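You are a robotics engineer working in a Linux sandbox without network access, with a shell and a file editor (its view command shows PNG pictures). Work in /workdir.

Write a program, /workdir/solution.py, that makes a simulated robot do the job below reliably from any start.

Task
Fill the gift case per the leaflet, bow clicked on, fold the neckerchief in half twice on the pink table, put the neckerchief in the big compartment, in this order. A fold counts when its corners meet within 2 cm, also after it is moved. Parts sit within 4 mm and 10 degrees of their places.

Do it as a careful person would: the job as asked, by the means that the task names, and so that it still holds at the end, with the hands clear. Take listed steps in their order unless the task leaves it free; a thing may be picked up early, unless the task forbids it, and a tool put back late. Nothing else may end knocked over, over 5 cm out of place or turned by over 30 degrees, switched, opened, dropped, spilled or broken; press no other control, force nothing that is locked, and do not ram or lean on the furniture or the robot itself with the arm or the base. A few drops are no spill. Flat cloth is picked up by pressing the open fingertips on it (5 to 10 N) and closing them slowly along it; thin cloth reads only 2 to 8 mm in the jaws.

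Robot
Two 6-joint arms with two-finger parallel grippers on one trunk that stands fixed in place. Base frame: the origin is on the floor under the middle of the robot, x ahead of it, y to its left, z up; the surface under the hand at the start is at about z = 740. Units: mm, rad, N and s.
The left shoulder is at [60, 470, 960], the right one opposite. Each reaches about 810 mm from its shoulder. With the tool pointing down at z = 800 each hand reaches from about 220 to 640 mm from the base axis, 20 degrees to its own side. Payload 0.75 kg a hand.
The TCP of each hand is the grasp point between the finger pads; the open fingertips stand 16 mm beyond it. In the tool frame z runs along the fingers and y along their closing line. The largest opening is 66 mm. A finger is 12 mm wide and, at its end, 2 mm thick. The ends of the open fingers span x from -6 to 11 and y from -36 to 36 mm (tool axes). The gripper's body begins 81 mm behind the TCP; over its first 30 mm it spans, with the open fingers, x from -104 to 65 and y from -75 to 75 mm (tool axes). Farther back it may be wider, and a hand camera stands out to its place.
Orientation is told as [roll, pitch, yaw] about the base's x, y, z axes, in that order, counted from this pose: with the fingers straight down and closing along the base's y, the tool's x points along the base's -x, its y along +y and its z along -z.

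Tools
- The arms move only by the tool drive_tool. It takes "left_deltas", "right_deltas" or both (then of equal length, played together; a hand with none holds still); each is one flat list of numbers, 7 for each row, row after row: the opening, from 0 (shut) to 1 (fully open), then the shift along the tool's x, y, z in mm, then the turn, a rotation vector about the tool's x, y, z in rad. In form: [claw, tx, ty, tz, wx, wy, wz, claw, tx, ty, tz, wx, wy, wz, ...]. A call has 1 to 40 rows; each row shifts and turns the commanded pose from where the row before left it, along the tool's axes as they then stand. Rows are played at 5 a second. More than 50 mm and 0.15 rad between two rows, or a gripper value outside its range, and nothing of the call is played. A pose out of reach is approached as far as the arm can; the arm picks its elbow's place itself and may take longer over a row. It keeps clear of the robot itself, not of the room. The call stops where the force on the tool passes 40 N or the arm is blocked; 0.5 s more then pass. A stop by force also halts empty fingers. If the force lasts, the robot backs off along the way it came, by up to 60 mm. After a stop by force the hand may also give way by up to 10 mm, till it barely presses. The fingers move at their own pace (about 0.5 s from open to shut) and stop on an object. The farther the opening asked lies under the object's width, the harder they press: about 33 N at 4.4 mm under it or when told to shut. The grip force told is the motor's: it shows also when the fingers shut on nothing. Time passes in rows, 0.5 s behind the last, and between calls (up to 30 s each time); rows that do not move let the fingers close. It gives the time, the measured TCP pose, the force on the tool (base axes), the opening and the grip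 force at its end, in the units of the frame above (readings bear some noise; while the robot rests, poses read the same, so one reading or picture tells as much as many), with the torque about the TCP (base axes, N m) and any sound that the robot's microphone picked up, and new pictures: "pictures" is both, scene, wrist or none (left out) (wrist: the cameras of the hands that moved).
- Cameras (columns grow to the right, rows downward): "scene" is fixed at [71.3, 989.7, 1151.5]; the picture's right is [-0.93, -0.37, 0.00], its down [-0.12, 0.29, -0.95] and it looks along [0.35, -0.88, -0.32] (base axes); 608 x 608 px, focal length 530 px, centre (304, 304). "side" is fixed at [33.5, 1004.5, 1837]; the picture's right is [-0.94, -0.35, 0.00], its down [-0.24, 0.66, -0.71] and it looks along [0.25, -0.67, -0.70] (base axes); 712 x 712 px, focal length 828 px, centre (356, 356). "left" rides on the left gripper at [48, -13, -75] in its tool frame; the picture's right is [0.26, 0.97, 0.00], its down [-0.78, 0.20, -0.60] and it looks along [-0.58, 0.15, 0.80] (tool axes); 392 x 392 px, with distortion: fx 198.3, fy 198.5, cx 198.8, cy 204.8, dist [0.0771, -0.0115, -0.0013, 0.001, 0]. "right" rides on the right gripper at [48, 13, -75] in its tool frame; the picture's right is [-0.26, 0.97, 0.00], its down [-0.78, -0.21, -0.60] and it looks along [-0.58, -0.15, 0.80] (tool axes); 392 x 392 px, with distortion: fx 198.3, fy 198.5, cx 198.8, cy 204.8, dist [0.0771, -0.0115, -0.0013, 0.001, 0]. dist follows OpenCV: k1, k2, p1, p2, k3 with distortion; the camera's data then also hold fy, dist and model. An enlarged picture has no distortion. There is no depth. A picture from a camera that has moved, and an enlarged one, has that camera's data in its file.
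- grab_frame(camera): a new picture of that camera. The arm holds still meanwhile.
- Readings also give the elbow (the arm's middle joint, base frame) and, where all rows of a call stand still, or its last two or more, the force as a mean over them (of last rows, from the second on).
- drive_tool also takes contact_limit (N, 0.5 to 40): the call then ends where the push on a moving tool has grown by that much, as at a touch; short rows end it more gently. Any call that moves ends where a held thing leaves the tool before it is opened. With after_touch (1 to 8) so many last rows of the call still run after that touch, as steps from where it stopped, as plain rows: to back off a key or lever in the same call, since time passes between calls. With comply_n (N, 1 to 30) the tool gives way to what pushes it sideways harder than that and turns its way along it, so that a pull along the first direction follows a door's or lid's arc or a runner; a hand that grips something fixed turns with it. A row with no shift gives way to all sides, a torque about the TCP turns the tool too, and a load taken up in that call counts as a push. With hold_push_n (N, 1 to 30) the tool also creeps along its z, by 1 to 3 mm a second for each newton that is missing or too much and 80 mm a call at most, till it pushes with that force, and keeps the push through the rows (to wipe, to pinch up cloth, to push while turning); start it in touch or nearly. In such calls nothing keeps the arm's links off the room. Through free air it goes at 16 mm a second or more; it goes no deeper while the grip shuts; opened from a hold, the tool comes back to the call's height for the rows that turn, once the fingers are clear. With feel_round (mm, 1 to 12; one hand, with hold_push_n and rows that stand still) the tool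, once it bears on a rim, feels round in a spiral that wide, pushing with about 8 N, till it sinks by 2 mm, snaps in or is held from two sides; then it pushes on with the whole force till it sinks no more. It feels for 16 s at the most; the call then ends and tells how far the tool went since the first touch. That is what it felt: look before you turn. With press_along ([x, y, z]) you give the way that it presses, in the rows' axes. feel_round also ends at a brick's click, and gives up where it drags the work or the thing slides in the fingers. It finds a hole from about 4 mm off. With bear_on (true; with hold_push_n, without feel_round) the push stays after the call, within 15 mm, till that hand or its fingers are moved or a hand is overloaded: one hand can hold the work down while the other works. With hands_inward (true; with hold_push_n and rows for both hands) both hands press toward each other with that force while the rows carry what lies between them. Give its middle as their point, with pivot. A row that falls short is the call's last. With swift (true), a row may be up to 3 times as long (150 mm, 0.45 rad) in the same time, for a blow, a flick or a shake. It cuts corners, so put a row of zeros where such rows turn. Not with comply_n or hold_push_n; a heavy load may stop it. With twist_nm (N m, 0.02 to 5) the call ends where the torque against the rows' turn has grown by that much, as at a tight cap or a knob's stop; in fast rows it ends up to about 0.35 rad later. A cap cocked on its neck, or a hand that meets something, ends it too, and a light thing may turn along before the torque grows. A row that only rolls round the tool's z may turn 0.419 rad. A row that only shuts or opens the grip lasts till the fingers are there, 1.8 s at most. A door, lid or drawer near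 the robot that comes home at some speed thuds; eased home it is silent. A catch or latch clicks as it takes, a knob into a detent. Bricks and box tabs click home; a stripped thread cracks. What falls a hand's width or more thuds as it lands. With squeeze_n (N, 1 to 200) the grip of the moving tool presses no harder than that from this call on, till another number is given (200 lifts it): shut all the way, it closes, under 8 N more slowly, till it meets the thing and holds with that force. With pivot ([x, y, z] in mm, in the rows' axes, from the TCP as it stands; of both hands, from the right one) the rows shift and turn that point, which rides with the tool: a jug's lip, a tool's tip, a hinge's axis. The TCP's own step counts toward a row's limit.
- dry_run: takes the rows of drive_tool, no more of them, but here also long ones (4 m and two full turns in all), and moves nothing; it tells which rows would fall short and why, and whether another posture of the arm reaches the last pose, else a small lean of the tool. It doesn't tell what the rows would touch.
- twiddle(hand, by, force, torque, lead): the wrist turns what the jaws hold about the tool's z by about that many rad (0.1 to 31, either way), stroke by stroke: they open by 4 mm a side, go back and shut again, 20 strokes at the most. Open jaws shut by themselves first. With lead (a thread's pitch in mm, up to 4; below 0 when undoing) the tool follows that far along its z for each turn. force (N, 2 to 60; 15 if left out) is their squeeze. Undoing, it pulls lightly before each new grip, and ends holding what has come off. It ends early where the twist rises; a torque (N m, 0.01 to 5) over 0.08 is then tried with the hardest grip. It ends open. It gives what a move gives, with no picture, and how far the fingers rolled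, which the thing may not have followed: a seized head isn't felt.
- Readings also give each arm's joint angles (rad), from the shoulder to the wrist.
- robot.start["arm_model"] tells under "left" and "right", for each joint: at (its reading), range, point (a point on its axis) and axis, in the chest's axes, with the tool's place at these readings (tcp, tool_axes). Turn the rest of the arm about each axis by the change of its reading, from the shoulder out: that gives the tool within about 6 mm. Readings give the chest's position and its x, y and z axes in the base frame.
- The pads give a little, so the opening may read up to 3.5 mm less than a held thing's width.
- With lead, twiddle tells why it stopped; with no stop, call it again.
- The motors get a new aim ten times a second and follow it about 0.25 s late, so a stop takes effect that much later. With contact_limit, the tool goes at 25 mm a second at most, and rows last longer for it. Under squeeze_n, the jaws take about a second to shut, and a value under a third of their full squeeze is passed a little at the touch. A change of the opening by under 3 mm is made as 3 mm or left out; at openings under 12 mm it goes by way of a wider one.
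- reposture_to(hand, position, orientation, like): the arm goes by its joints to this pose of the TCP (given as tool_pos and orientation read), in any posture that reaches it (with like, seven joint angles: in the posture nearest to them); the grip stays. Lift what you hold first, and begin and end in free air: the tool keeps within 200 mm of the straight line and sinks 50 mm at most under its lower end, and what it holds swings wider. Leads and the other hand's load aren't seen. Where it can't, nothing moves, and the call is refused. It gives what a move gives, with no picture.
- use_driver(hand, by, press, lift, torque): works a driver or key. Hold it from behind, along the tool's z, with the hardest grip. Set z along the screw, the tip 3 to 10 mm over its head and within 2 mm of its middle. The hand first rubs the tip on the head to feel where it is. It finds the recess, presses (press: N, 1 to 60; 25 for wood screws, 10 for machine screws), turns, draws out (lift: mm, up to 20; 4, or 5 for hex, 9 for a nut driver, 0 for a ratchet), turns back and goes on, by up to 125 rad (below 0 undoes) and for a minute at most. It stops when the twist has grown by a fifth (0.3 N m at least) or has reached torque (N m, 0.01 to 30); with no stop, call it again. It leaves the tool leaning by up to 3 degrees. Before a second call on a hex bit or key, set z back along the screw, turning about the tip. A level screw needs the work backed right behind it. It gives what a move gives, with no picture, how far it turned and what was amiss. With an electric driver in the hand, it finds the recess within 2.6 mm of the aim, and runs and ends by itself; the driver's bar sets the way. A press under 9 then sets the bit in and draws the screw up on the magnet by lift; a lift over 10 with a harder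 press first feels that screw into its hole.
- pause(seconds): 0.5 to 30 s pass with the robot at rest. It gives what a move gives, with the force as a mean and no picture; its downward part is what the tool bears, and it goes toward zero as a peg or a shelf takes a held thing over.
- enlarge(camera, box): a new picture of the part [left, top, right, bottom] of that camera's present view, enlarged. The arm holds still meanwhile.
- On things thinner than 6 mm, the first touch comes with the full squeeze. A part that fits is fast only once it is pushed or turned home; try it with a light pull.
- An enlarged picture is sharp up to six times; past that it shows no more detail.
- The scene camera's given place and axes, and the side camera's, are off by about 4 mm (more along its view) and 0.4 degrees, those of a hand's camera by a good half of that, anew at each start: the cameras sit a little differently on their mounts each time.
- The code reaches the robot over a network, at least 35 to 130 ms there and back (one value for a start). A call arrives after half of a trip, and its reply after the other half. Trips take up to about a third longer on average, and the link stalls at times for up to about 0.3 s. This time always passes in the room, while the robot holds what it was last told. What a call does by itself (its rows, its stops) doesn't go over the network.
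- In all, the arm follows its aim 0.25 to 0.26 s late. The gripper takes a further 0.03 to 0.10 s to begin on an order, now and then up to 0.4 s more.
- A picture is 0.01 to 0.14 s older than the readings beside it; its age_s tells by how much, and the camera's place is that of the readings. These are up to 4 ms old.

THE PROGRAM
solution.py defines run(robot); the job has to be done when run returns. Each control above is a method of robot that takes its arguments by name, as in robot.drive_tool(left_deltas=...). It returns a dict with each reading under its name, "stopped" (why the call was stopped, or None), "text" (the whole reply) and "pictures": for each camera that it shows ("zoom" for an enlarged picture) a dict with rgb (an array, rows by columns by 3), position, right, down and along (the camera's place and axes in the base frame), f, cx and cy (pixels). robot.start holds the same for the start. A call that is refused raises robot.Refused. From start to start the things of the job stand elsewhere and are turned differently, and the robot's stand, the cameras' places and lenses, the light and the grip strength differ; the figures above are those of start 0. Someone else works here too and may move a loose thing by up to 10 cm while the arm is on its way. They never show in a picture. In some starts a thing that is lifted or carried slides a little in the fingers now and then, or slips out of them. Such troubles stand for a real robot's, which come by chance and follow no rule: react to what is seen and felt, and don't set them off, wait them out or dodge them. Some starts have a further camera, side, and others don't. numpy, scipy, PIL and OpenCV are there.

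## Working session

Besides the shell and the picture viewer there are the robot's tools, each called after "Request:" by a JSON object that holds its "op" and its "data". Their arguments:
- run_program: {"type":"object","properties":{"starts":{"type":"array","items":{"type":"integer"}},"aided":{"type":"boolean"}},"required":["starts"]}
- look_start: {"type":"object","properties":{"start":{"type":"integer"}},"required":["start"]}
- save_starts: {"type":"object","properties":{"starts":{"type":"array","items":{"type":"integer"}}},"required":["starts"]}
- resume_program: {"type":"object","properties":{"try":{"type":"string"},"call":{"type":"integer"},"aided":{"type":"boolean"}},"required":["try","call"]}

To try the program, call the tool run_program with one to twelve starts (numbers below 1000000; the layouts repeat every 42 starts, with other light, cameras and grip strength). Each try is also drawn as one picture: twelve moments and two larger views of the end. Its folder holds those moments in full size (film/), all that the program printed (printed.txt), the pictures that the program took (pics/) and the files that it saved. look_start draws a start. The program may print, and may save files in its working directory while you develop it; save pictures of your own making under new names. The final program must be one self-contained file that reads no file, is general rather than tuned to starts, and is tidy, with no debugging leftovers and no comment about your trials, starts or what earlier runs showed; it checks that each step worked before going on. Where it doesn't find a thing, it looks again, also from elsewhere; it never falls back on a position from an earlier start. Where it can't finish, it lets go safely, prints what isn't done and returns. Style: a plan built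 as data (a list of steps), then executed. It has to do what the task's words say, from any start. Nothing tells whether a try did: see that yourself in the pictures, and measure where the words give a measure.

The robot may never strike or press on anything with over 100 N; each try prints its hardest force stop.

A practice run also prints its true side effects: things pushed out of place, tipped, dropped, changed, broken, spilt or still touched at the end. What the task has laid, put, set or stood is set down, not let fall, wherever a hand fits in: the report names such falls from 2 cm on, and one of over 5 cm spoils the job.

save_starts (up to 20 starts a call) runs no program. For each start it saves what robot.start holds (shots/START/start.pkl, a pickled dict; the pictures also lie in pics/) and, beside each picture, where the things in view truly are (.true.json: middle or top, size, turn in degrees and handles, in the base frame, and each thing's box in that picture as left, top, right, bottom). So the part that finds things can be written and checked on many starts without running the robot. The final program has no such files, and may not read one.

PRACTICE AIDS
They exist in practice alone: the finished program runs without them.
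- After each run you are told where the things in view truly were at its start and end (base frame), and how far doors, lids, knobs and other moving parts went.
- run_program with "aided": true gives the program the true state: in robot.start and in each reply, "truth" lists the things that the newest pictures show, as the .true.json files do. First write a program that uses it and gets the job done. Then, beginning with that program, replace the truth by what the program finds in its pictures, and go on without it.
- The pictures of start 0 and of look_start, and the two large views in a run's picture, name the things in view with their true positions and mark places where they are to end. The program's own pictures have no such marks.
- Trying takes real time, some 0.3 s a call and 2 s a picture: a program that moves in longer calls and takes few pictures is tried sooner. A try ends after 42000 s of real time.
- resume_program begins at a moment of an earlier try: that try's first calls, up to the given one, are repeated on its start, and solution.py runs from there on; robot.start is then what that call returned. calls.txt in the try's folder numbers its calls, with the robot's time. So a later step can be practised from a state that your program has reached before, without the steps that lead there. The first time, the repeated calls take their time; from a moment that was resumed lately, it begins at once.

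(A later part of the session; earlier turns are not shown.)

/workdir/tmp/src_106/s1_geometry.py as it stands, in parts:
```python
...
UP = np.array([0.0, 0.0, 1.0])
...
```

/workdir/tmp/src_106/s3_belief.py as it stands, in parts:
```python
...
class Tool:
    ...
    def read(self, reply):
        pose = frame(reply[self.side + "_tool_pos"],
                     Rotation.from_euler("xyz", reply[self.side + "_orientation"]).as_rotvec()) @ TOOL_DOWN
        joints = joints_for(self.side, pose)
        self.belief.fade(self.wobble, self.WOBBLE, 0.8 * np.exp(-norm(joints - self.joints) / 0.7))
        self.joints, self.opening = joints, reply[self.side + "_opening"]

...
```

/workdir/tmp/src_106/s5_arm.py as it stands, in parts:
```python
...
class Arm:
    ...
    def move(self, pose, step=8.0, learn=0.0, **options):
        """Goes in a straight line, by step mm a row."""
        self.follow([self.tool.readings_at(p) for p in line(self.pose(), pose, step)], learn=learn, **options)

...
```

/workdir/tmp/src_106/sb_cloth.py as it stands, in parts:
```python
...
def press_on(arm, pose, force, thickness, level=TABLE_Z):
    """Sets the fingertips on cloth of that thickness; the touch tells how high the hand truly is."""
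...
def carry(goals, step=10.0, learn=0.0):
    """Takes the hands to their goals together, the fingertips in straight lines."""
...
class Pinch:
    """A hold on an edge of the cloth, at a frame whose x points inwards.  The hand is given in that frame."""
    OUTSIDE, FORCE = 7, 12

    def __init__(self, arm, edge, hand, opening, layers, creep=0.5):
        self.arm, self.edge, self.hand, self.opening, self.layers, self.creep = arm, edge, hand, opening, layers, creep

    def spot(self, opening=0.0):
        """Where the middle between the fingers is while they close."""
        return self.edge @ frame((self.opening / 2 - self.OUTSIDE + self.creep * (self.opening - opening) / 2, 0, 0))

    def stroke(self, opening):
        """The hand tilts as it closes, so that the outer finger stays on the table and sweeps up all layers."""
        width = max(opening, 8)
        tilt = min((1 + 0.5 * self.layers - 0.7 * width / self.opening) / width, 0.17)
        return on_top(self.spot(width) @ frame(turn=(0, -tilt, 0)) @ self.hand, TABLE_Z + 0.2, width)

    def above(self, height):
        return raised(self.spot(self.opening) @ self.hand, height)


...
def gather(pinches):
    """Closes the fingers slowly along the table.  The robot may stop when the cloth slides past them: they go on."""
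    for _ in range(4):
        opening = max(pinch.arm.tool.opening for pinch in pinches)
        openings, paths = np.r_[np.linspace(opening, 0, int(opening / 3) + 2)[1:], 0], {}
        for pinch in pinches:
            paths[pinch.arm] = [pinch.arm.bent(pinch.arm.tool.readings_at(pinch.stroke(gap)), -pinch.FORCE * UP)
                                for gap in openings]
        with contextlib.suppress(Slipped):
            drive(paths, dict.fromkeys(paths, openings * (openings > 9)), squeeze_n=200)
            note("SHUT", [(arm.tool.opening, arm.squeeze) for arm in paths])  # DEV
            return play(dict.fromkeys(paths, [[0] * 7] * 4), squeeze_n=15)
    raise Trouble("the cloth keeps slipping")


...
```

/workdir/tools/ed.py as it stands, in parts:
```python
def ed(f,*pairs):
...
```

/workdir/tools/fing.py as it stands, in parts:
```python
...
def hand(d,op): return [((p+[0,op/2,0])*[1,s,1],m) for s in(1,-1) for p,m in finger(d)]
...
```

```bash
cd /workdir && cat src/sc_folding.py src/sz_plan.py
```

```text
# ---------------------------------------------------------------------------------------------
# Folding the cloth and putting it away
# ---------------------------------------------------------------------------------------------

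class Fold:
    """Both hands take the near edge, so far in from its ends, and lay it on the far edge.

    They land off that by (x, y), since the pleats between the fingers unroll when they are let go.
    """

    def __init__(self, layers, opening, insets, landing):
        self.layers, self.opening, self.insets, self.landing = layers, opening, insets, landing


def edge_hand(arm, lean):
    """In the cloth's frame: the hand that closes along x, with its camera on the left, leaning to its own side."""
    return on_top(hand_at((0, 0, 0), -QUARTER, arm.sign * lean))


def first_in_reach(pinches, others=()):
    """The first of the pinches that is in reach and keeps clear of the hands at the others."""
    hands = [apply(other.above(0), ARM_POINTS[5]) for other in others]
    for pinch in pinches:
        if pinch.arm.leeway(pinch.above(30)) > 0.1 and pinch.arm.leeway(pinch.stroke(0)) > -0.07 and all(
                ARM_SHAPES[5].distances(apply(inv(pinch.above(height)), points)).min() > 14
                for points in hands for height in (0, 25)):
            return pinch
    raise Trouble("the neckerchief is out of reach")


def edge_pinches(fold, corners):
    """The least leaning pinches at the two corners, the right one first."""
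    pinches = {}
    for arm in sorted(corners, key=lambda arm: arm.sign):
        edge = corners[arm] @ frame((0, -arm.sign * fold.insets[arm.side], 0))
        options = (Pinch(arm, edge, edge_hand(arm, lean), fold.opening, fold.layers) for lean in LEANS)
        pinches[arm] = first_in_reach(options, pinches.values())
    return pinches


def near_corners(world, pose):
    return {arm: pose @ frame(world.cloth.shape.high * (-1, arm.sign, 0)) for arm in world.arms.values()}


def take_near_edge(world, fold):
    """Each hand measures its corner of the near edge from close by and pinches it."""
    corners = near_corners(world, world.cloth.pose())
    for arm, pinch in edge_pinches(fold, corners).items():
        arm.grip = fold.opening
        travel(world, arm, lean_into_reach(arm, frame((0, 30 * min(arm.sign, 0), 0)) @ pinch.above(50)))
        corners[arm] = find_corner(world, arm, corners[arm], (-1, arm.sign))
        near(world, "CORNER " + arm.side, corners[arm])  # DEV
    pinches = edge_pinches(fold, corners)
    pick_up(list(pinches.values()))
    held(world, "HELD", world.cloth.pose(), pinches)  # DEV
    return pinches


class Hem:
    """The edge that both hands hold.  Its way is told from the place where it is to land."""

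    def __init__(self, world, fold, pinches):
        right, left = (pinch.spot() for pinch in pinches.values())
        self.world, self.fold = world, fold
        self.place, self.half = between(left, right, 2)[0], norm((left - right)[:3, 3]) / 2
        self.hands = {arm: pinch.hand for arm, pinch in pinches.items()}

    def pose(self, arm, x, y, z):
        """The hand at its end of the hem, turned a little if it has to keep clear of the case."""
        room = Room(self.world, arm, [self.world.cloth], alone=True)
        spot = self.place @ frame((x, y + arm.sign * (self.half + 1), z))
        poses = [spot @ yawed(turn) @ self.hands[arm] for turn in (0, 0.08, -0.08, 0.16, -0.16, 0.3, -0.3)]
        return best_of(poses, lambda pose: room.arm_gap(lean_into_reach(arm, pose)), 15)

    def go(self, x, y, z, step=10.0, learn=0.0):
        carry({arm: self.pose(arm, x, y, z) for arm in self.hands}, step, learn)
        if z > 30 and not all(map(holding, self.hands)):
            raise Trouble("the neckerchief has slipped out")

    def aim(self, behind):
        """Measures the far corners, which creep along while the cloth is lifted."""
        reach = self.half + self.fold.insets["right"]
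        right, left = (find_corner(self.world, arm, self.place @ frame((0, arm.sign * reach, 0)), (1, arm.sign), behind)
                       for arm in self.hands)
        turn = np.clip(heading((inv(right) @ left)[:, 3]) - QUARTER, -0.2, 0.2)
        self.place = right @ yawed(turn) @ frame((0, reach, 0))
        near(self.world, "SEEN left", left), near(self.world, "SEEN right", right)  # DEV


def lay_over(world, hem):
    """Lifts the hem high, so that the far edge creeps into reach, lays the lower half out again and the upper on it.

    A hem of two layers stays curled: its open end is tipped forward as it lands, and then smoothed out.
    """
    right, (x, y), curls = world.arms["right"], hem.fold.landing, hem.fold.layers > 1
    aside = np.clip(apply(inv(hem.place), world.case.pose()[:3, 3] + (20, -166, 0))[1] - hem.half, -40, 40)
    for height in (50, 120, 210):
        hem.go(0, aside * (height > 50), height)
        held(world, "AT%d_" % height, hem.place, [right])  # DEV
    hem.place = hem.place @ frame((130, aside, 0))
    hem.aim(60)
    hem.go(-176, 0, 174)
    shot(world, "up")  # DEV
    hem.aim(90)
    hem.go(x - 101, 0, 135)
    hem.go(x - 51, y, 100, 8, 0.7)
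    hem.aim(25)
    hem.hands[right] = on_top(frame(turn=(0, 0.7 * curls, 0)) @ hem.hands[right])
    hem.go(x - 16, y, 54, 8, 0.7)
    hem.go(x - 2, y, 24, 6, 0.7)
    checkpoint(world, "over%d" % hem.fold.layers, hem)  # DEV
    hem.go(x, y, 2.5 + 1.2 * hem.fold.layers)
    hem_result(world, "LAND", hem)  # DEV
    release(hem.hands, 7)
    hem_result(world, "REL", hem)  # DEV
    world.cloth.layers *= 2
    world.cloth.put(None, hem.place @ frame((-80, 0, 0), (0, 0, 0 if curls else QUARTER)), np.zeros(6))
    if curls:
        smooth(world, right, hem.place @ frame((x - 23, y - hem.half - 7, 0)))
        hem_result(world, "END", hem)  # DEV


def beside_case(world, x, y, gap):
    """A place on the table, moved sideways as far as the gap to the case's middle and the table's edge demand."""
    return x, np.clip(y, *(world.case.pose()[1, 3] - gap - (185, 0))), TABLE_Z


def room_behind(world, fold, pose):
    """How much nearer to the robot's stand the hands could come when they pinch the cloth at that pose."""
    hands = []
    for arm, pinch in edge_pinches(fold, near_corners(world, pose)).items():
        hand = pinch.stroke(pinch.opening)
        hands += [hand, link_frames(arm.side, arm.tool.readings_at(hand))[-1]]
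    return min(STAND.distances(apply(hand, ARM_POINTS[5])).min() for hand in hands) - 12


def folding_place(world, fold):
    """Where the near left corner is to lie: turned to the left arm and well out, as far as the leaflet allows."""
    def room(corner):
        pose = corner @ frame(world.cloth.shape.high * (1, -1, 0))
        behind = room_behind(world, fold, pose)
        return behind > 5, min(room_round(world, frame((-20, 0, 0)) @ pose, 32) - 20, behind)

    return max((frame(beside_case(world, 286 - 2.5 * k, -145, 211), (0, 0, max(0.22 - 0.02 * k, 0.03))) for k in range(16)),
               key=room)


def fold_cloth(world, fold):
    cloth, arm = world.cloth, world.arms["right"]
    if cloth.layers == fold.layers:
        note("PLACE", folding_place(world, fold)[:2, 3])  # DEV
        lay_ready(world, arm, folding_place(world, fold), (-1, 1), lambda: room_behind(world, fold, cloth.pose()) > 0)
        lay_over(world, Hem(world, fold, take_near_edge(world, fold)))
    look_at_cloth(world, arm)
    checkpoint(world, "fold%d" % fold.layers)  # DEV


def swing_round(world):
    """Draws the far end of the strip round, so that it can be turned without meeting the case."""
    slide(world, world.arms["right"], frame(beside_case(world, world.cloth.pose()[0, 3] + 35, -270, 336)), (120, -15, 0))


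def compartment(world):
    """The frame at the middle of the big compartment's floor whose x points to the folding place."""
    return world.case.pose() @ frame((28, 0, FLOOR), (0, 0, -QUARTER))


def stow_cloth(world):
    """Takes the packet by its last crease and draws it over the wall, so low that it stays flat."""
    cloth, middle, right = world.cloth, compartment(world), world.arms["right"]
    arm = right if distance(right, middle) < 692 else world.arms["left"]
    lay_ready(world, right, middle @ frame((157, 0, -FLOOR)), (-1, 0))
    result(world, "FLAT", cloth.pose())  # DEV
    checkpoint(world, "ready")  # DEV
    crease = cloth.pose() @ frame((-cloth.shape.high[0], 0, 0))
    pinch = first_in_reach(Pinch(arm, crease, on_top(hand_at((0, 0, 0), QUARTER, lean)), 38, 3, 0.7) for lean in LEANS)
    make_way(world, arm)
    arm.grip = pinch.opening
    travel(world, arm, lean_into_reach(arm, pinch.above(60)))
    pick_up([pinch])
    carry({arm: middle @ frame((135, 0, 56)) @ pinch.hand}, 8)
    if not holding(arm):
        raise Trouble("it has slipped out")
    for x, z in ((75, 52), (20, 39), (max(-42, distance(arm, middle) - 716), 10)):
        carry({arm: middle @ on_top(hand_at((x, 0, 0), QUARTER), z)}, 8)
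        note("GAP", filled(world, arm))  # DEV
    release([arm], 16)
    cloth.put(None, middle, np.zeros(6))
    result(world, "INCASE", middle)  # DEV


def centre_cloth(world):
    """Sees to it that the packet lies on the compartment's floor, clear of the walls."""
    middle = compartment(world)
    arm = min(world.arms.values(), key=lambda arm: distance(arm, middle))
    points = apply(inv(middle), silhouette(world, list(views_of_cloth(world, arm)), middle[2, 3])[0]) * (1, 1, 0)
    inside = points[abs(points).max(1) < 90]
    if len(inside) < 1500:
        raise Trouble("it does not lie in the compartment")
    miss = (points.min(0) + points.max(0)) / 2
    note("INSIDE", points.min(0), points.max(0), len(inside))  # DEV
    if norm(miss) > 24 or len(inside) < 3200:
        world.cloth.put(None, middle @ frame(miss), np.zeros(6))
        slide(world, arm, middle, inside.mean(0) - miss)
        result(world, "SLID", middle)  # DEV
        raise Trouble("it lay against a wall")


# ---------------------------------------------------------------------------------------------
# The plan
# ---------------------------------------------------------------------------------------------

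def in_case(x, y, height, yaw=0.0):
    return frame((x, y, FLOOR + height), (0, 0, yaw))


CELL_X = -108.25
INTO_SLOTS = [(0, 0, 34), (0, 0, 21)]
ALONG_DIVIDER = [(-3, 0, 41), (-3, 0, 35), (1.4, 0, 33.5), (1.4, 0, 26), (0, 0, 21)]
INTO_CELL = [(0, 0, 42), (0, 0, 10)]
INTO_CLIP = [(0, 0, 16), (0, 0, 5)]
ONTO_PIN = [(0, 0, 11), (0, 0, 2)]
PLAN = [
    ("look round", survey, ()),
    ("draw the case near", draw_case_near, ()),
    ("long divider", fit_part, (LONG, Place(in_case(-79, 0, 19, QUARTER), INTO_SLOTS, (1.5, 2.5)))),
    *[("short divider", fit_part, (SHORT, Place(in_case(CELL_X, y, 19), ALONG_DIVIDER, (0, 1.3))))
      for y in (-50, 0, 50)],
    ("incense box", fit_part, (INCENSE, Place(in_case(CELL_X, -75.5, 39), INTO_CELL))),
    ("soap box", fit_part, (SOAP, Place(in_case(CELL_X, 75.5, 39), INTO_CELL))),
    ("amber oil bottle", fit_part, (AMBER, Place(in_case(CELL_X, -25, 45), INTO_CELL))),
    ("rose water bottle", fit_part, (ROSE, Place(in_case(CELL_X, 25, 45), INTO_CELL))),
    ("greeting card", fit_part, (GREETING, Place(in_case(PIN_X, CLIP_Y, 53, QUARTER), INTO_CLIP, (1.5, 0)))),
    ("bow", fit_part, (RIBBON, Place(in_case(PIN_X, 0, 42), ONTO_PIN, (1.5, 1.5), clicks=True))),
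    ("first fold", fold_cloth, (Fold(1, 34, {"left": 21, "right": 17}, (-9, -4)),)),
    ("swing the neckerchief round", swing_round, ()),
    ("second fold", fold_cloth, (Fold(2, 38, {"left": 21, "right": 26}, (-26, -9)),)),
    ("neckerchief into the big compartment", stow_cloth, ()),
    ("neckerchief clear of the walls", centre_cloth, ()),
]
TRIES = 6


def carry_out(world, name, action, arguments):
    """Repeats a step till its own checks pass; tells whether they did."""
    for _ in range(TRIES):
        try:
            let_go(world)
            action(world, *arguments)
            return True
        except (Trouble, world.robot.Refused) as trouble:
            print(f"{name}: {trouble}")
            note("TROUBLE", trouble)  # DEV
    return False


def clear_hands(world):
    for arm in world.arms.values():
        park(world, arm)


def run(robot):
    world = World(robot)
    undone = list(itertools.dropwhile(lambda step: carry_out(world, *step), PLAN))
    carry_out(world, "take the hands clear", clear_hands, ())
    print("Not done: " + ", ".join(name for name, _, _ in undone) if undone else "All done.")
```

```bash
cd /workdir && cat src/s5_arm.py src/sa_sight.py src/s7_routes.py
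```

```text
# ---------------------------------------------------------------------------------------------
# Moving an arm
# ---------------------------------------------------------------------------------------------

class Arm:
    """Drives one soft arm: each joint is aimed past its goal by its sag and its friction."""
    SAG = np.array([0, -0.0025, -0.0015, -0.024, -0.005, 0])
    PLAY = np.array([0.0018, 0.0023, 0.001, 0.0024, 0.003, 0.0025])
    PLAY_PER_LOAD = np.array([0, 0.0015, 0.0013, 0, 0.004, 0])
    GIVE = 0.0028  # rad for each N m

    def __init__(self, robot, belief, side):
        self.robot, self.side, self.sign, self.tool = robot, side, np.sign(SHOULDERS[side][1]), Tool(belief, side)
        self.hand = Node(belief, self.tool, np.eye(4), np.zeros(6), name=side + " hand")
        self.grip, self.bias, self.held, self.heard = FULL_OPENING, np.zeros(6), None, ""
        self.read(robot.start)
        self.command, self.in_step = self.tool.joints, False

    def read(self, reply):
        if self.hand.shape is None or abs(reply[self.side + "_opening"] - self.tool.opening) > 0.05:
            self.hand.shape = fingers(reply[self.side + "_opening"])
        self.tool.read(reply)
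        self.force = np.array(reply[self.side + "_ft_force"])  # DEV
        self.squeeze = reply[self.side + "_finger_force"]
        self.heard += str(reply.get("heard", ""))

    def pose(self):
        return self.tool.pose()

    def shapes(self):
        frames = self.tool.frames()
        return [(shape, frames[link]) for link, shape in [*ARM_SHAPES.items(), (5, self.hand.shape)]]

    def tip(self):
        return apply(self.pose(), FINGERTIP)

    def leeway(self, pose):
        """How far the joints are from their limits at that pose."""
        joints = self.tool.readings_at(pose)
        return min((joints - JOINT_MIN).min(), (JOINT_MAX - joints).min())

    def reaches(self, pose):
        return self.leeway(pose) > 0.03

    def allowed(self, joints):
        """The nearest command that the robot takes: within the joints' ranges, and clear of its stand."""
        joints = np.clip(joints, JOINT_MIN - 0.1 * (JOINT_MIN > 0), JOINT_MAX)
        pose = link_frames(self.side, joints)[-1]
        lack = 22.5 - STAND.distances(apply(pose, RAIL)).min()
        return joints_for(self.side, frame((lack, 0, 0)) @ pose) if lack > 0 else joints

    def friction(self, joints):
        """The middle and half the width of the band of commands in which the joints stay there."""
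        load = gravity_torques(link_frames(self.side, joints))
        return joints + self.bias + self.SAG * load, self.PLAY + self.PLAY_PER_LOAD * abs(load)

    def aims(self, path):
        """Commands that first take up the play and then lead the joints along the path."""
        middle, play = self.friction(self.tool.joints)
        lead, last, aims = np.clip((self.command - middle) / play, -1, 1), self.tool.joints, []
        for joints in path:
            lead = np.clip(lead + (joints - last) / 0.001, -1, 1)
            if not aims:
                aims.append(middle + 0.8 * lead * play)
            middle, play = self.friction(joints)
            aims.append(middle + lead * play)
            last = joints
        return [self.allowed(aim) for aim in aims]

    def follow(self, path, grips=None, learn=0.0, **options):
        drive({self: path}, {self: grips}, learn, **options)

    def move(self, pose, step=8.0, learn=0.0, **options):
        """Goes in a straight line, by step mm a row."""
        self.follow([self.tool.readings_at(p) for p in line(self.pose(), pose, step)], learn=learn, **options)

    def settle(self, pose, tolerance=1.2, point=FINGERTIP, height=4.5):
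        """Lines the point of the tool up over its goal.  It sinks with each try, to keep the play on one side."""
        for attempt in range(5):
            goal = within_reach(self, raised(pose, height * (1 - attempt / 4)))
            self.move(goal, learn=0.5 if attempt else 0.75)
            miss = apply(self.pose(), point) - apply(goal, point)
            if norm(miss * (1, 1, 0.5)) < tolerance * (1 + attempt / 5):
                break
        note("settle", attempt, miss, turn_of(self.pose() @ inv(goal)) * 1e3)  # DEV

    def bent(self, joints, force):
        """The joint readings to aim at so that the hand, held at these, pushes with the force."""
        frames = link_frames(self.side, joints)
        axes, origins = joint_axes(frames)
        return joints + self.GIVE * np.cross(axes, frames[-1][:3, 3] - origins) @ force / 1000

    def push(self, force, path=None, grips=None):
        """Pushes on what the hand touches with the given force, and keeps that up along the poses of a path."""
        if path is None:
            self.follow([self.bent(self.tool.joints, share * force) for share in (0.4, 0.7, 1, 1)])
        else:
            self.follow([self.bent(self.tool.readings_at(pose), force) for pose in path], grips)

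    def set_grip(self, opening, **options):
        self.grip = opening
        self.read(self.robot.drive_tool(**{self.side + "_deltas": [opening / FULL_OPENING] + [0] * 6}, **options))

    def resync(self):
        """Makes the robot's commanded pose equal to ours again; in free air only."""
        self.command, self.in_step = np.clip(self.friction(self.tool.joints)[0], JOINT_MIN, JOINT_MAX), True
        pose = link_frames(self.side, self.command)[-1]
        angles = Rotation.from_matrix((pose @ TOOL_DOWN)[:3, :3]).as_euler("xyz")
        self.read(self.robot.reposture_to(hand=self.side, position=pose[:3, 3].tolist(), orientation=angles.tolist()))


def drive(paths, grips, learn=0.0, **options):
    """Plays equally long paths of joint readings on one or both arms, with an opening for each step if given.

    learn is how much of the final miss goes into the arms' bias.
    """
    rows = {arm: [] for arm in paths}
    for k, aims in enumerate(zip(*[arm.aims(path) for arm, path in paths.items()])):
        legs = [[link_frames(arm.side, joints)[-1] for joints in (arm.command, aim)] for arm, aim in zip(paths, aims)]
        count = max(len(line(*leg, 48, 0.145)) for leg in legs)
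        for arm, aim, (start, end) in zip(paths, aims, legs):
            arm.command = aim
            if k and grips.get(arm) is not None:
                arm.grip = grips[arm][k - 1]
            shift, turn = (inv(start) @ end)[:3, 3] / count, turn_of(inv(start) @ end) / count
            rows[arm] += [[arm.grip / FULL_OPENING, *apply(frame(turn=-turn * i), shift), *turn] for i in range(count)]
    play(rows, **options)
    for arm, path in paths.items():
        arm.bias = np.clip(arm.bias + learn * (path[-1] - arm.tool.joints), -0.025, 0.025)


def play(rows, **options):
    """Sends equally many rows of drive_tool to one or both arms."""
    robot, count = next((arm.robot, len(own)) for arm, own in rows.items())
    for first in range(0, count, 40):
        deltas = {arm.side + "_deltas": np.ravel(own[first:first + 40]).tolist() for arm, own in rows.items()}
        reply = robot.drive_tool(**deltas, **options)
        for arm in rows:
            arm.grip = deltas[arm.side + "_deltas"][-7] * FULL_OPENING
            arm.read(reply)
        record(reply)  # DEV
        if reply["stopped"] or "now the measured one" in reply["text"] or "out of reach" in reply["text"]:
            for arm in rows:
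                arm.command, arm.in_step = arm.tool.joints, False
            raise (Slipped if "left the tool" in reply["text"] else Trouble)("the arm was stopped")


# ---------------------------------------------------------------------------------------------
# Seeing the cloth.  In its frame the next crease runs along y and an open edge lies at -y.
# ---------------------------------------------------------------------------------------------

def closed(mask, size=11):
    disc = cv2.getStructuringElement(cv2.MORPH_ELLIPSE, (size, size))
    return cv2.morphologyEx(np.uint8(mask), cv2.MORPH_CLOSE, disc) > 0


def silhouette(world, views, level):
    """The points at that level which all views take for cloth, and those of them on its rim."""
    steps, centre = np.arange(-320, 321, 2.0), world.cloth.pose()[:3, 3]
    grid = np.stack(np.meshgrid(centre[0] + steps, centre[1] + steps, [level + 2]), -1)[:, :, 0]
    seen = free = np.zeros(grid.shape[:2], bool)
    for view in views:
        at = np.float32(view.project(grid))
        depth = np.minimum(cast(view, view.arms + world.scene(world.cloth)[1:], view.grid(130))[0], 1e4)
        depth = sample(cv2.erode(np.float32(depth.reshape(130, 130)), np.ones((3, 3))), at / view.size * 130 - 0.5)
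        hidden = ~view.shows(at, 2) | (depth < 0.95 * norm(grid - view.pose[:3, 3], axis=2))
        red, blue, _ = np.moveaxis(sample(view.tints, at), -1, 0)
        purple = (blue > 0.17) & (abs(red - 0.4) < 0.24) & ~hidden
        seen, free = seen | closed(purple), free | ~closed(purple | hidden)
    _, labels, stats, _ = cv2.connectedComponentsWithStats(cv2.morphologyEx(np.uint8(seen & ~free), cv2.MORPH_OPEN, None))
    mask = closed((labels > 0) & (stats[labels, cv2.CC_STAT_AREA] > 250), 61)
    draw_silhouette(views, grid, mask, free)  # DEV
    return grid[mask], grid[mask > cv2.erode(np.uint8(mask), None)]


def edge_of(rim, axis, sign, span):
    """The line through the rim's points on one side, within a span along it: (slope, offset)."""
    rim = rim[(rim[:, 1 - axis] > span[0]) & (rim[:, 1 - axis] < span[1]) & (sign * rim[:, axis] > 0)]
    if len(rim) < 6:
        raise Trouble("an edge of the neckerchief is hidden")
    along, out = rim[:, 1 - axis], rim[:, axis]
    edge = 0, np.median(out)
    for scale in (12, 6, 4, 4):
        edge = np.polyfit(along, out, 1, w=1 / (1 + ((out - np.polyval(edge, along)) / scale) ** 2))
    return edge


def outline_cloth(world, views):
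    """Fits a rectangle to the folded cloth, by its open edge and the corners at that."""
    cloth, (area, rim) = world.cloth, silhouette(world, views, TABLE_Z)
    if len(area) < 1500:
        raise Trouble("the neckerchief is not to be seen")
    centre, size, angle = cv2.minAreaRect(np.float32(area[:, :2]))
    poses = [frame((*centre, TABLE_Z), (0, 0, np.radians(angle) + k * QUARTER)) for k in range(4)
             if size[k % 2] > 0.65 * size[1 - k % 2]]
    pose = max(poses, key=lambda option: option[:3, 0] @ cloth.pose()[:3, 0])
    x, y, _ = apply(inv(pose), area).max(0)
    pose = pose @ yawed(np.clip(edge_of(apply(inv(pose), rim), 1, -1, (22 - x, x - 22))[0], -0.2, 0.2))
    own = apply(inv(pose), rim)
    span, spot = ((14 - y, 0.3 * y), 25 - y) if cloth.layers == 2 else ((-30, 45), 0)
    xs = [np.polyval(edge_of(own, 0, sign, span), spot) for sign in (-1, 1)]
    ys = [edge_of(own, 1, sign, (-45, 45))[1] for sign in (-1, 1)]
    cloth.put(None, pose @ frame((np.mean(xs), np.mean(ys), 0)), np.zeros(6))
    cloth.shape = sheet(np.ptp(xs), np.ptp(ys))
    note("OUTLINE", cloth.pose()[:2, 3], np.degrees(heading(cloth.pose()[:, 0])), 2 * cloth.shape.high[:2], np.array(size))  # DEV
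    shares = np.ptp([xs, ys], axis=1) / (680 / cloth.layers, 170)
    if shares.min() < 0.65 or shares.max() > 1.15:
        raise Trouble("the neckerchief does not lie folded in half")


def find_spread_cloth(world, arm):
    """Measures the cloth while it still lies spread out; its x is taken to point away from the robot."""
    cloth, arm.grip = world.cloth, FULL_OPENING
    make_way(world, arm)
    if cloth in world.things:
        travel(world, arm, within_reach(arm, hand_at(cloth.pose()[:3, 3] + (-40, 0, 190), 0)))
    views = world.pictures(arm, around(cloth, 30))
    if cloth not in world.things or not world.track(cloth, views, on_table(2, 0.01)):
        views = look_round(world, arm) + [world.picture(name) for name in world.fixed_cameras]
        candidates = TableMap(views, world.scene(cloth)[2:]).find(CLOTH, ["purple"], np.eye(4), spins(15, QUARTER))
        if not world.identify(cloth, views, candidates, on_table(8, 0.08)):
            raise Trouble("the neckerchief is not to be seen")
    if len(silhouette(world, views, TABLE_Z - 1)[0]) < 0.62 * 170 ** 2:
        raise Trouble("the neckerchief does not lie spread out")
    cloth.put(None, max((cloth.pose() @ yawed(angle) for angle in spins(4)), key=lambda pose: pose[0, 0]), on_table(2, 0.01))


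def views_of_cloth(world, arm):
    """Pictures of the folded cloth from above both of its sides."""
    make_way(world, arm)
    arm.grip = FULL_OPENING
    lookouts = [[world.cloth.pose() @ hand_at((0, way * y, 200), way * QUARTER, -0.25) for y in (-40, 80)]
                for way in (1, -1)]
    for pose in min(lookouts, key=lambda poses: sum(strain(arm, pose, 0) for pose in poses)):
        travel(world, arm, within_reach(arm, pose))
        yield world.picture(arm.side)


def look_at_cloth(world, arm):
    if world.cloth.layers == 1:
        find_spread_cloth(world, arm)
    else:
        outline_cloth(world, list(views_of_cloth(world, arm)))


def find_corner(world, arm, guess, way, behind=45):
    """The frame guess, shifted to the cloth's corner that points the given way (signs of x and y)."""
    own = apply(inv(guess), silhouette(world, [world.picture(arm.side)], TABLE_Z - 1)[0])[:, :2] * way
    own = own[((own > (-behind, -120)) & (own < 60)).all(1)]
    if len(own) < 40:
        raise Trouble("a corner of the neckerchief is not to be seen")
    own = own[norm(own - own[own.sum(1).argmax()], axis=1) < 28]
    return guess @ frame((*(np.percentile(own, 98, axis=0) + 1) * way, 0))




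# ---------------------------------------------------------------------------------------------
# Finding a way
# ---------------------------------------------------------------------------------------------

class Room:
    """What one arm has to keep clear of."""

    def __init__(self, world, arm, ignore=(), alone=False):
        self.arm = arm
        solids = [(shape, np.eye(4)) for shape in (TABLE, STAND) if shape not in ignore]
        solids += [(node.shape, node.pose()) for node in world.things if node not in ignore and node is not arm.held]
        if not alone:
            solids += world.other(arm).shapes()
        self.solids = [(shape, inv(pose)) for shape, pose in solids]

    def gap(self, points, enough=30.0):
        gap = enough
        for shape, inverse in self.solids:
            local = apply(inverse, points)
            local = local[((local > shape.low - gap) & (local < shape.high + gap)).all(1)]
            if len(local):
                gap = min(gap, shape.distances(local).min())
        return gap

    def arm_gap(self, pose):
        frames = link_frames(self.arm.side, joints_for(self.arm.side, pose))
        return self.gap(np.vstack([apply(frames[link], points) for link, points in ARM_POINTS.items()]))


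def finger_points(opening):
    return FINGER_POINTS + np.sign(FINGER_POINTS) * (0, opening / 2 - 10, 0)


def distance(arm, pose):
    return norm((pose[:3, 3] - SHOULDERS[arm.side])[:2])


def within_reach(arm, pose):
    """The pose, shifted level towards or away from the shoulder as little as it takes."""
    outwards = unit((pose[:3, 3] - LINKS[5, 2] * pose[:3, 2] - SHOULDERS[arm.side]) * (1, 1, 0))
    for shift in sorted(range(-400, 200, 5), key=abs):
        if arm.reaches(frame(outwards * shift) @ pose):
            return frame(outwards * shift) @ pose
    raise Trouble("out of reach")


def route(arm, goal, load, height, tuck):
    """Poses that lift the load to the height, swing it over, tucked in by so many mm, and lower it."""
    def lifted(pose):
        return raised(pose, max(0, TABLE_Z + height - apply(pose, load)[:, 2].min()))

    start = arm.pose()
    ends = [within_reach(arm, lifted(pose)) for pose in (start, goal)]
    first, last = (joints_for(arm.side, pose) for pose in ends)
    count = int(max(norm(ends[1][:3, 3] - ends[0][:3, 3]) / 35, abs(last - first).max() / 0.13, tuck / 12)) + 1
    swing = []
    for share in np.arange(1, count) / count:
        pose = link_frames(arm.side, first + (last - first) * share)[-1]
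        inwards = unit((SHOULDERS[arm.side] - pose[:3, 3]) * (1, 1, 0))
        swing.append(within_reach(arm, lifted(frame(inwards * tuck * np.sin(np.pi * share)) @ pose)))
    return line(start, ends[0], 22) + swing + ends[1:] + line(ends[1], goal, 18)


def travel(world, arm, goal):
    """Takes the hand to the goal, over and round whatever is in the way."""
    room, load = Room(world, arm), finger_points(max(arm.grip, arm.tool.opening))
    if arm.held:
        load = np.r_[load, apply(arm.held.local(), surface_points(arm.held.shape, 12))]

    def clearance(pose):
        return min(room.gap(apply(pose, load)), room.arm_gap(pose))

    wanted, routes = min(14, clearance(arm.pose()) - 1, clearance(goal) - 1), []
    lowest = 0 if norm((goal - arm.pose())[:2, 3]) < 20 else 62
    for tuck, height in itertools.product((0, 70, 140), (lowest, 90, 118, 170)):
        poses = route(arm, goal, load, height, tuck)
        routes.append((min(map(clearance, poses)), poses))
        if routes[-1][0] >= wanted:
            break
    gap, poses = max(routes, key=lambda entry: entry[0])
    if gap < min(wanted, 3) - 2:
        raise Trouble("no free way for the arm")
    arm.follow([arm.tool.readings_at(pose) for pose in poses])


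def park(world, arm):
    rest = hand_at(SHOULDERS[arm.side] * (1, 1.25, 1) + (250, 0, 0), 0)
    if norm(arm.pose()[:3, 3] - rest[:3, 3]) > 60:
        travel(world, arm, rest)


def make_way(world, arm):
    if not world.other(arm).held:
        park(world, world.other(arm))
```

```bash
cd /workdir && cat tmp/step.py; echo ------; cat tmp/cloth.py; echo -----; cat tmp/miss.py; echo ----; cat tools/gath.py; echo ----; cat tools/c.sh; cat tools/b.sh tools/f.sh; cat tools/ed.py
```

```text
def main(robot):
    for run, c in (('109_start17', 74), ('109_start18', 74), ('099_start1', 71)):
        log = pickle.load(open('/workdir/runs/%s/log.pkl' % run, 'rb'))
        if norm(np.subtract(log[c][2]['left_tool_pos'], robot.start['left_tool_pos'])) < 1: break
    v = VARS[variant()]
    R = Rotation.from_euler('xyz', robot.start['left_orientation']).as_matrix() @ TOOL_DOWN[:3, :3]
    k = dict(log[c + 1][1]); rows = np.reshape(k['left_deltas'], (-1, 7)).copy()
    a, b = v[3:5]
    rows[a:b, 1:4] += R.T @ np.array(v[:3]) / (b - a)
    k['left_deltas'] = rows.ravel().tolist(); out = []
    for n, kk in enumerate([k] + [x[1] for x in log[c + 2:c + 4] if x[0] == 'drive_tool']):
        r = robot.drive_tool(**kk); out += [(r['left_opening'], r['left_finger_force'], r['stopped'])]
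        cv2.imwrite('l%d.jpg' % n, robot.enlarge(camera='left', box=[120, 100, 300, 280])['pictures']['zoom']['rgb'][..., ::-1])
    print(run, v, out)
VARS = [(0, 0, -9, 1, 6)] * 3
------
def main(robot):
    DEV.update(draw=False, checkpoints=True, shots=False)
    globals()['TRIES'] = 2
    all_steps(robot, 12)
-----
def main(robot):
    DEV.update(draw=False, checkpoints=True, shots=False)
    globals()['TRIES'] = 3
    k = variant(); old = gather; n = [0]
    def missing(pinches):
        old(pinches); n[0] += 1
        if n[0] == (2, 3, 1, 4, 2, 3)[k]:
            arm = pinches[-1].arm
            note('FORCED MISS', arm.side)
            for g, up in ((8, 20), (0, 0)):
                with contextlib.suppress(Trouble):
                    arm.set_grip(g); up and arm.move(raised(arm.pose(), up))
    globals()['gather'] = missing
    all_steps(robot, 12)
----
import glob,re,sys,pickle,numpy as np
rows=[]
for d in sorted(glob.glob('runs/*')):
    if int(d[5:8])<int(sys.argv[1]): continue
    try: t=open(d+'/out.txt').read(); log=pickle.load(open(d+'/log.pkl','rb'))
    except Exception: continue
    for m in re.finditer(r'(\d+) CORNER left (\S+)\n(?:.*settle.*\n|.*touch right.*\n)+\d+ touch left (.*)\n\d+ CHECKPOINT press(\d) (\d+)',t):
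        c=int(m.group(5)); rs=[r for n,k,r in log[c:c+6] if 'left_deltas' in k][:4]
        if 'FORCED' in t[m.end():m.end()+90] or len(rs)<4: continue
        rows.append((m.group(4),rs[3]['left_opening'],d[5:].replace('start',''),[r['left_opening'] for r in rs[1:3]],m.group(2),re.sub(' +',' ',m.group(3)),np.round(rs[0]['left_tool_pos'][:2]).tolist(),rs[0]['left_orientation'][1],round(rs[1]['left_orientation'][0]-rs[0]['left_orientation'][0],3),round(rs[1]['left_tool_pos'][2]-rs[0]['left_tool_pos'][2],1),rs[1]['left_ft_force'][2]))
for f in '12':
    R=sorted(r for r in rows if r[0]==f); print('fold',f,len(R),[r[1] for r in R])
    for r in R[:7]+R[-3:]: print(*r[1:])
----
# cloth summary of a run
for f in runs/$1_*/out.txt; do echo $(echo $f | cut -d/ -f2) $(grep -hE " (REL1|REL2|END4|FLAT4|INCASE4|SLID4|TROUBLE|FORCED|FAILED|RETRY|STOP)|Error" $f | awk '/gap/{print $2,$4,($2=="REL1"||$2=="END4"||$2=="INCASE4"?$7:""),($2=="INCASE4"?$NF:"");next}{$1="";print substr($0,1,60)";"}' | tr '\n' ' '); done
# build dev solution with a main from stdin
rm -rf tmp/var; mkdir tmp/var; cat src/s*.py src/dev.py > solution.py; cat >> solution.py; echo 'run = devrun(main)' >> solution.py; python3 -c "exec(open('solution.py').read())"
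# final build
cat src/s*.py | grep -v '# DEV$' > solution.py; python3 -c "exec(open('solution.py').read())"; python3 -m pyflakes solution.py 2>/dev/null; grep -n -E "note\(|DEV|checkpoint" solution.py; wc solution.py
def ed(f,*pairs):
    import glob
    f=glob.glob(f'src/{f}*')[0];s=open(f).read()
    for a,b in zip(pairs[::2],pairs[1::2]):
        if isinstance(a,tuple):
            assert s.count(a[0])==1,(s.count(a[0]),a[0]);i=s.index(a[0]);j=s.index(a[1],i+1) if a[1] else len(s);s=s[:i]+b+s[j:]
        else:
            assert s.count(a)==1,(s.count(a),a);s=s.replace(a,b)
    open(f,'w').write(s)
```

```bash
cd /workdir && cp -r src tmp/src_115 && python3 - <<'E'
exec(open('tools/ed.py').read())
ed('sb',
'''    OUTSIDE, FORCE = 7, 12

    def __init__(self, arm, edge, hand, opening, layers, creep=0.5):
        self.arm, self.edge, self.hand, self.opening, self.layers, self.creep = arm, edge, hand, opening, layers, creep
''','''    OUTSIDE = 7

    def __init__(self, arm, edge, hand, opening, layers, creep=0.5):
        self.arm, self.edge, self.hand, self.opening, self.layers, self.creep = arm, edge, hand, opening, layers, creep
        self.force = 12 + 14 * norm(hand[:2, 2]) * (layers == 1)  # leaning fingers ride over one layer more easily
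''',
'-pinch.FORCE * UP','-pinch.force * UP',
'''    for pinch in pinches:
        pinch.arm.grip = pinch.opening
        pinch.arm.move(pinch.above(28), step=15)
        press_on(pinch.arm, pinch.stroke(pinch.opening), pinch.FORCE, 0.2)
''','''    carry({pinch.arm: pinch.above(25) for pinch in pinches}, 15)
    for pinch in pinches:
        press_on(pinch.arm, pinch.stroke(pinch.opening), 12, 0.2)
''')
ed('sz','{"left": 21, "right": 17}','{"left": 23, "right": 17}')
E
sed -i 's/TRIES.. = 2/TRIES'"'"'] = 4/' tmp/cloth.py; cat tmp/cloth.py; sh tools/b.sh < tmp/cloth.py; python3 tools/gath.py 95 | cut -c1-400 | head -12
```

```text
def main(robot):
    DEV.update(draw=False, checkpoints=True, shots=False)
    globals()['TRIES'] = 4
    all_steps(robot, 12)
fold 1 21 [0.0, 0.0, 0.2, 1.0, 1.2, 1.5, 1.5, 1.6, 1.7, 1.7, 1.7, 1.7, 1.8, 1.8, 1.8, 1.8, 1.8, 1.8, 1.8, 1.8, 1.9]
0.0 099_1 [0.5, 0.0] [[0,-2,0]] [ 0.6 -1.4 0.4] [-1.1 0.8 -8.8] [ 1.3 -2.1 11.4] [290.0, -168.0] -0.459 0.165 2.5 5.1
0.0 109_17 [1.0, 1.0] [[-1,-3,0]] [-0.4 -0.7 0.2] [ 4.1 -2.5 10. ] [-0.2 -1.3 15.2] [259.0, -166.0] -0.412 0.151 0.3 5.0
0.2 109_18 [1.7, 1.0] [[-1,-2,0]] [ 0.5 -0.2 0.3] [ 0.6 -0.3 -2.4] [-1.7 4.2 14.1] [264.0, -167.0] -0.435 0.155 0.3 6.5
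1.0 105_63 [1.6, 1.3] [[1,-1,0]] [-1.6 -0.2 1. ] [ 2.3 0.7 -2.8] [-0.7 1.1 14. ] [289.0, -159.0] -0.429 0.161 0.7 6.6
1.2 109_25 [1.7, 1.6] [[0,-1,0]] [1.3 0.3 0.6] [ 1.9 -3. 0.1] [ 1.8 -1.9 15.4] [280.0, -160.0] -0.434 0.159 -1.0 6.4
1.5 105_46 [1.5, 1.5] [[0,0,0]] [ 1.6 -1.4 0.1] [-6.2 1.6 -4.9] [-1.4 2.7 15.9] [302.0, -168.0] -0.492 0.163 -1.2 5.2
1.5 105_56 [1.9, 1.5] [[1,-1,0]] [ 1.5 -1.3 0.6] [-0.1 -3.8 -0.4] [ 0.1 0.1 14.8] [289.0, -170.0] -0.478 0.167 1.3 0.9
1.8 109_17 [1.8, 1.8] [[-2,-1,6]] [ 0.4 -0.8 0.2] [ -1.9 -11.8 3.2] [ 1.9 -4.7 12.7] [289.0, -168.0] -0.511 0.157 0.0 4.2
1.8 109_2 [1.8, 1.8] [[-4,-3,3]] [ 1.4 -1.4 0.2] [ -1.8 -11.6 -2.8] [-1. 3.3 15.3] [330.0, -152.0] -0.485 0.164 -0.1 5.2
1.9 100_27 [1.9, 1.9] [[0,1,0]] [ 0.3 -1.6 0.2] [-0.3 3.1 4.3] [-1.3 4.2 13.8] [296.0, -172.0] -0.499 0.161 -1.5 1.6
fold 2 11 [0.0, 1.6, 1.7, 1.8, 1.8, 1.8, 1.8, 1.9, 1.9, 1.9, 2.1]
```

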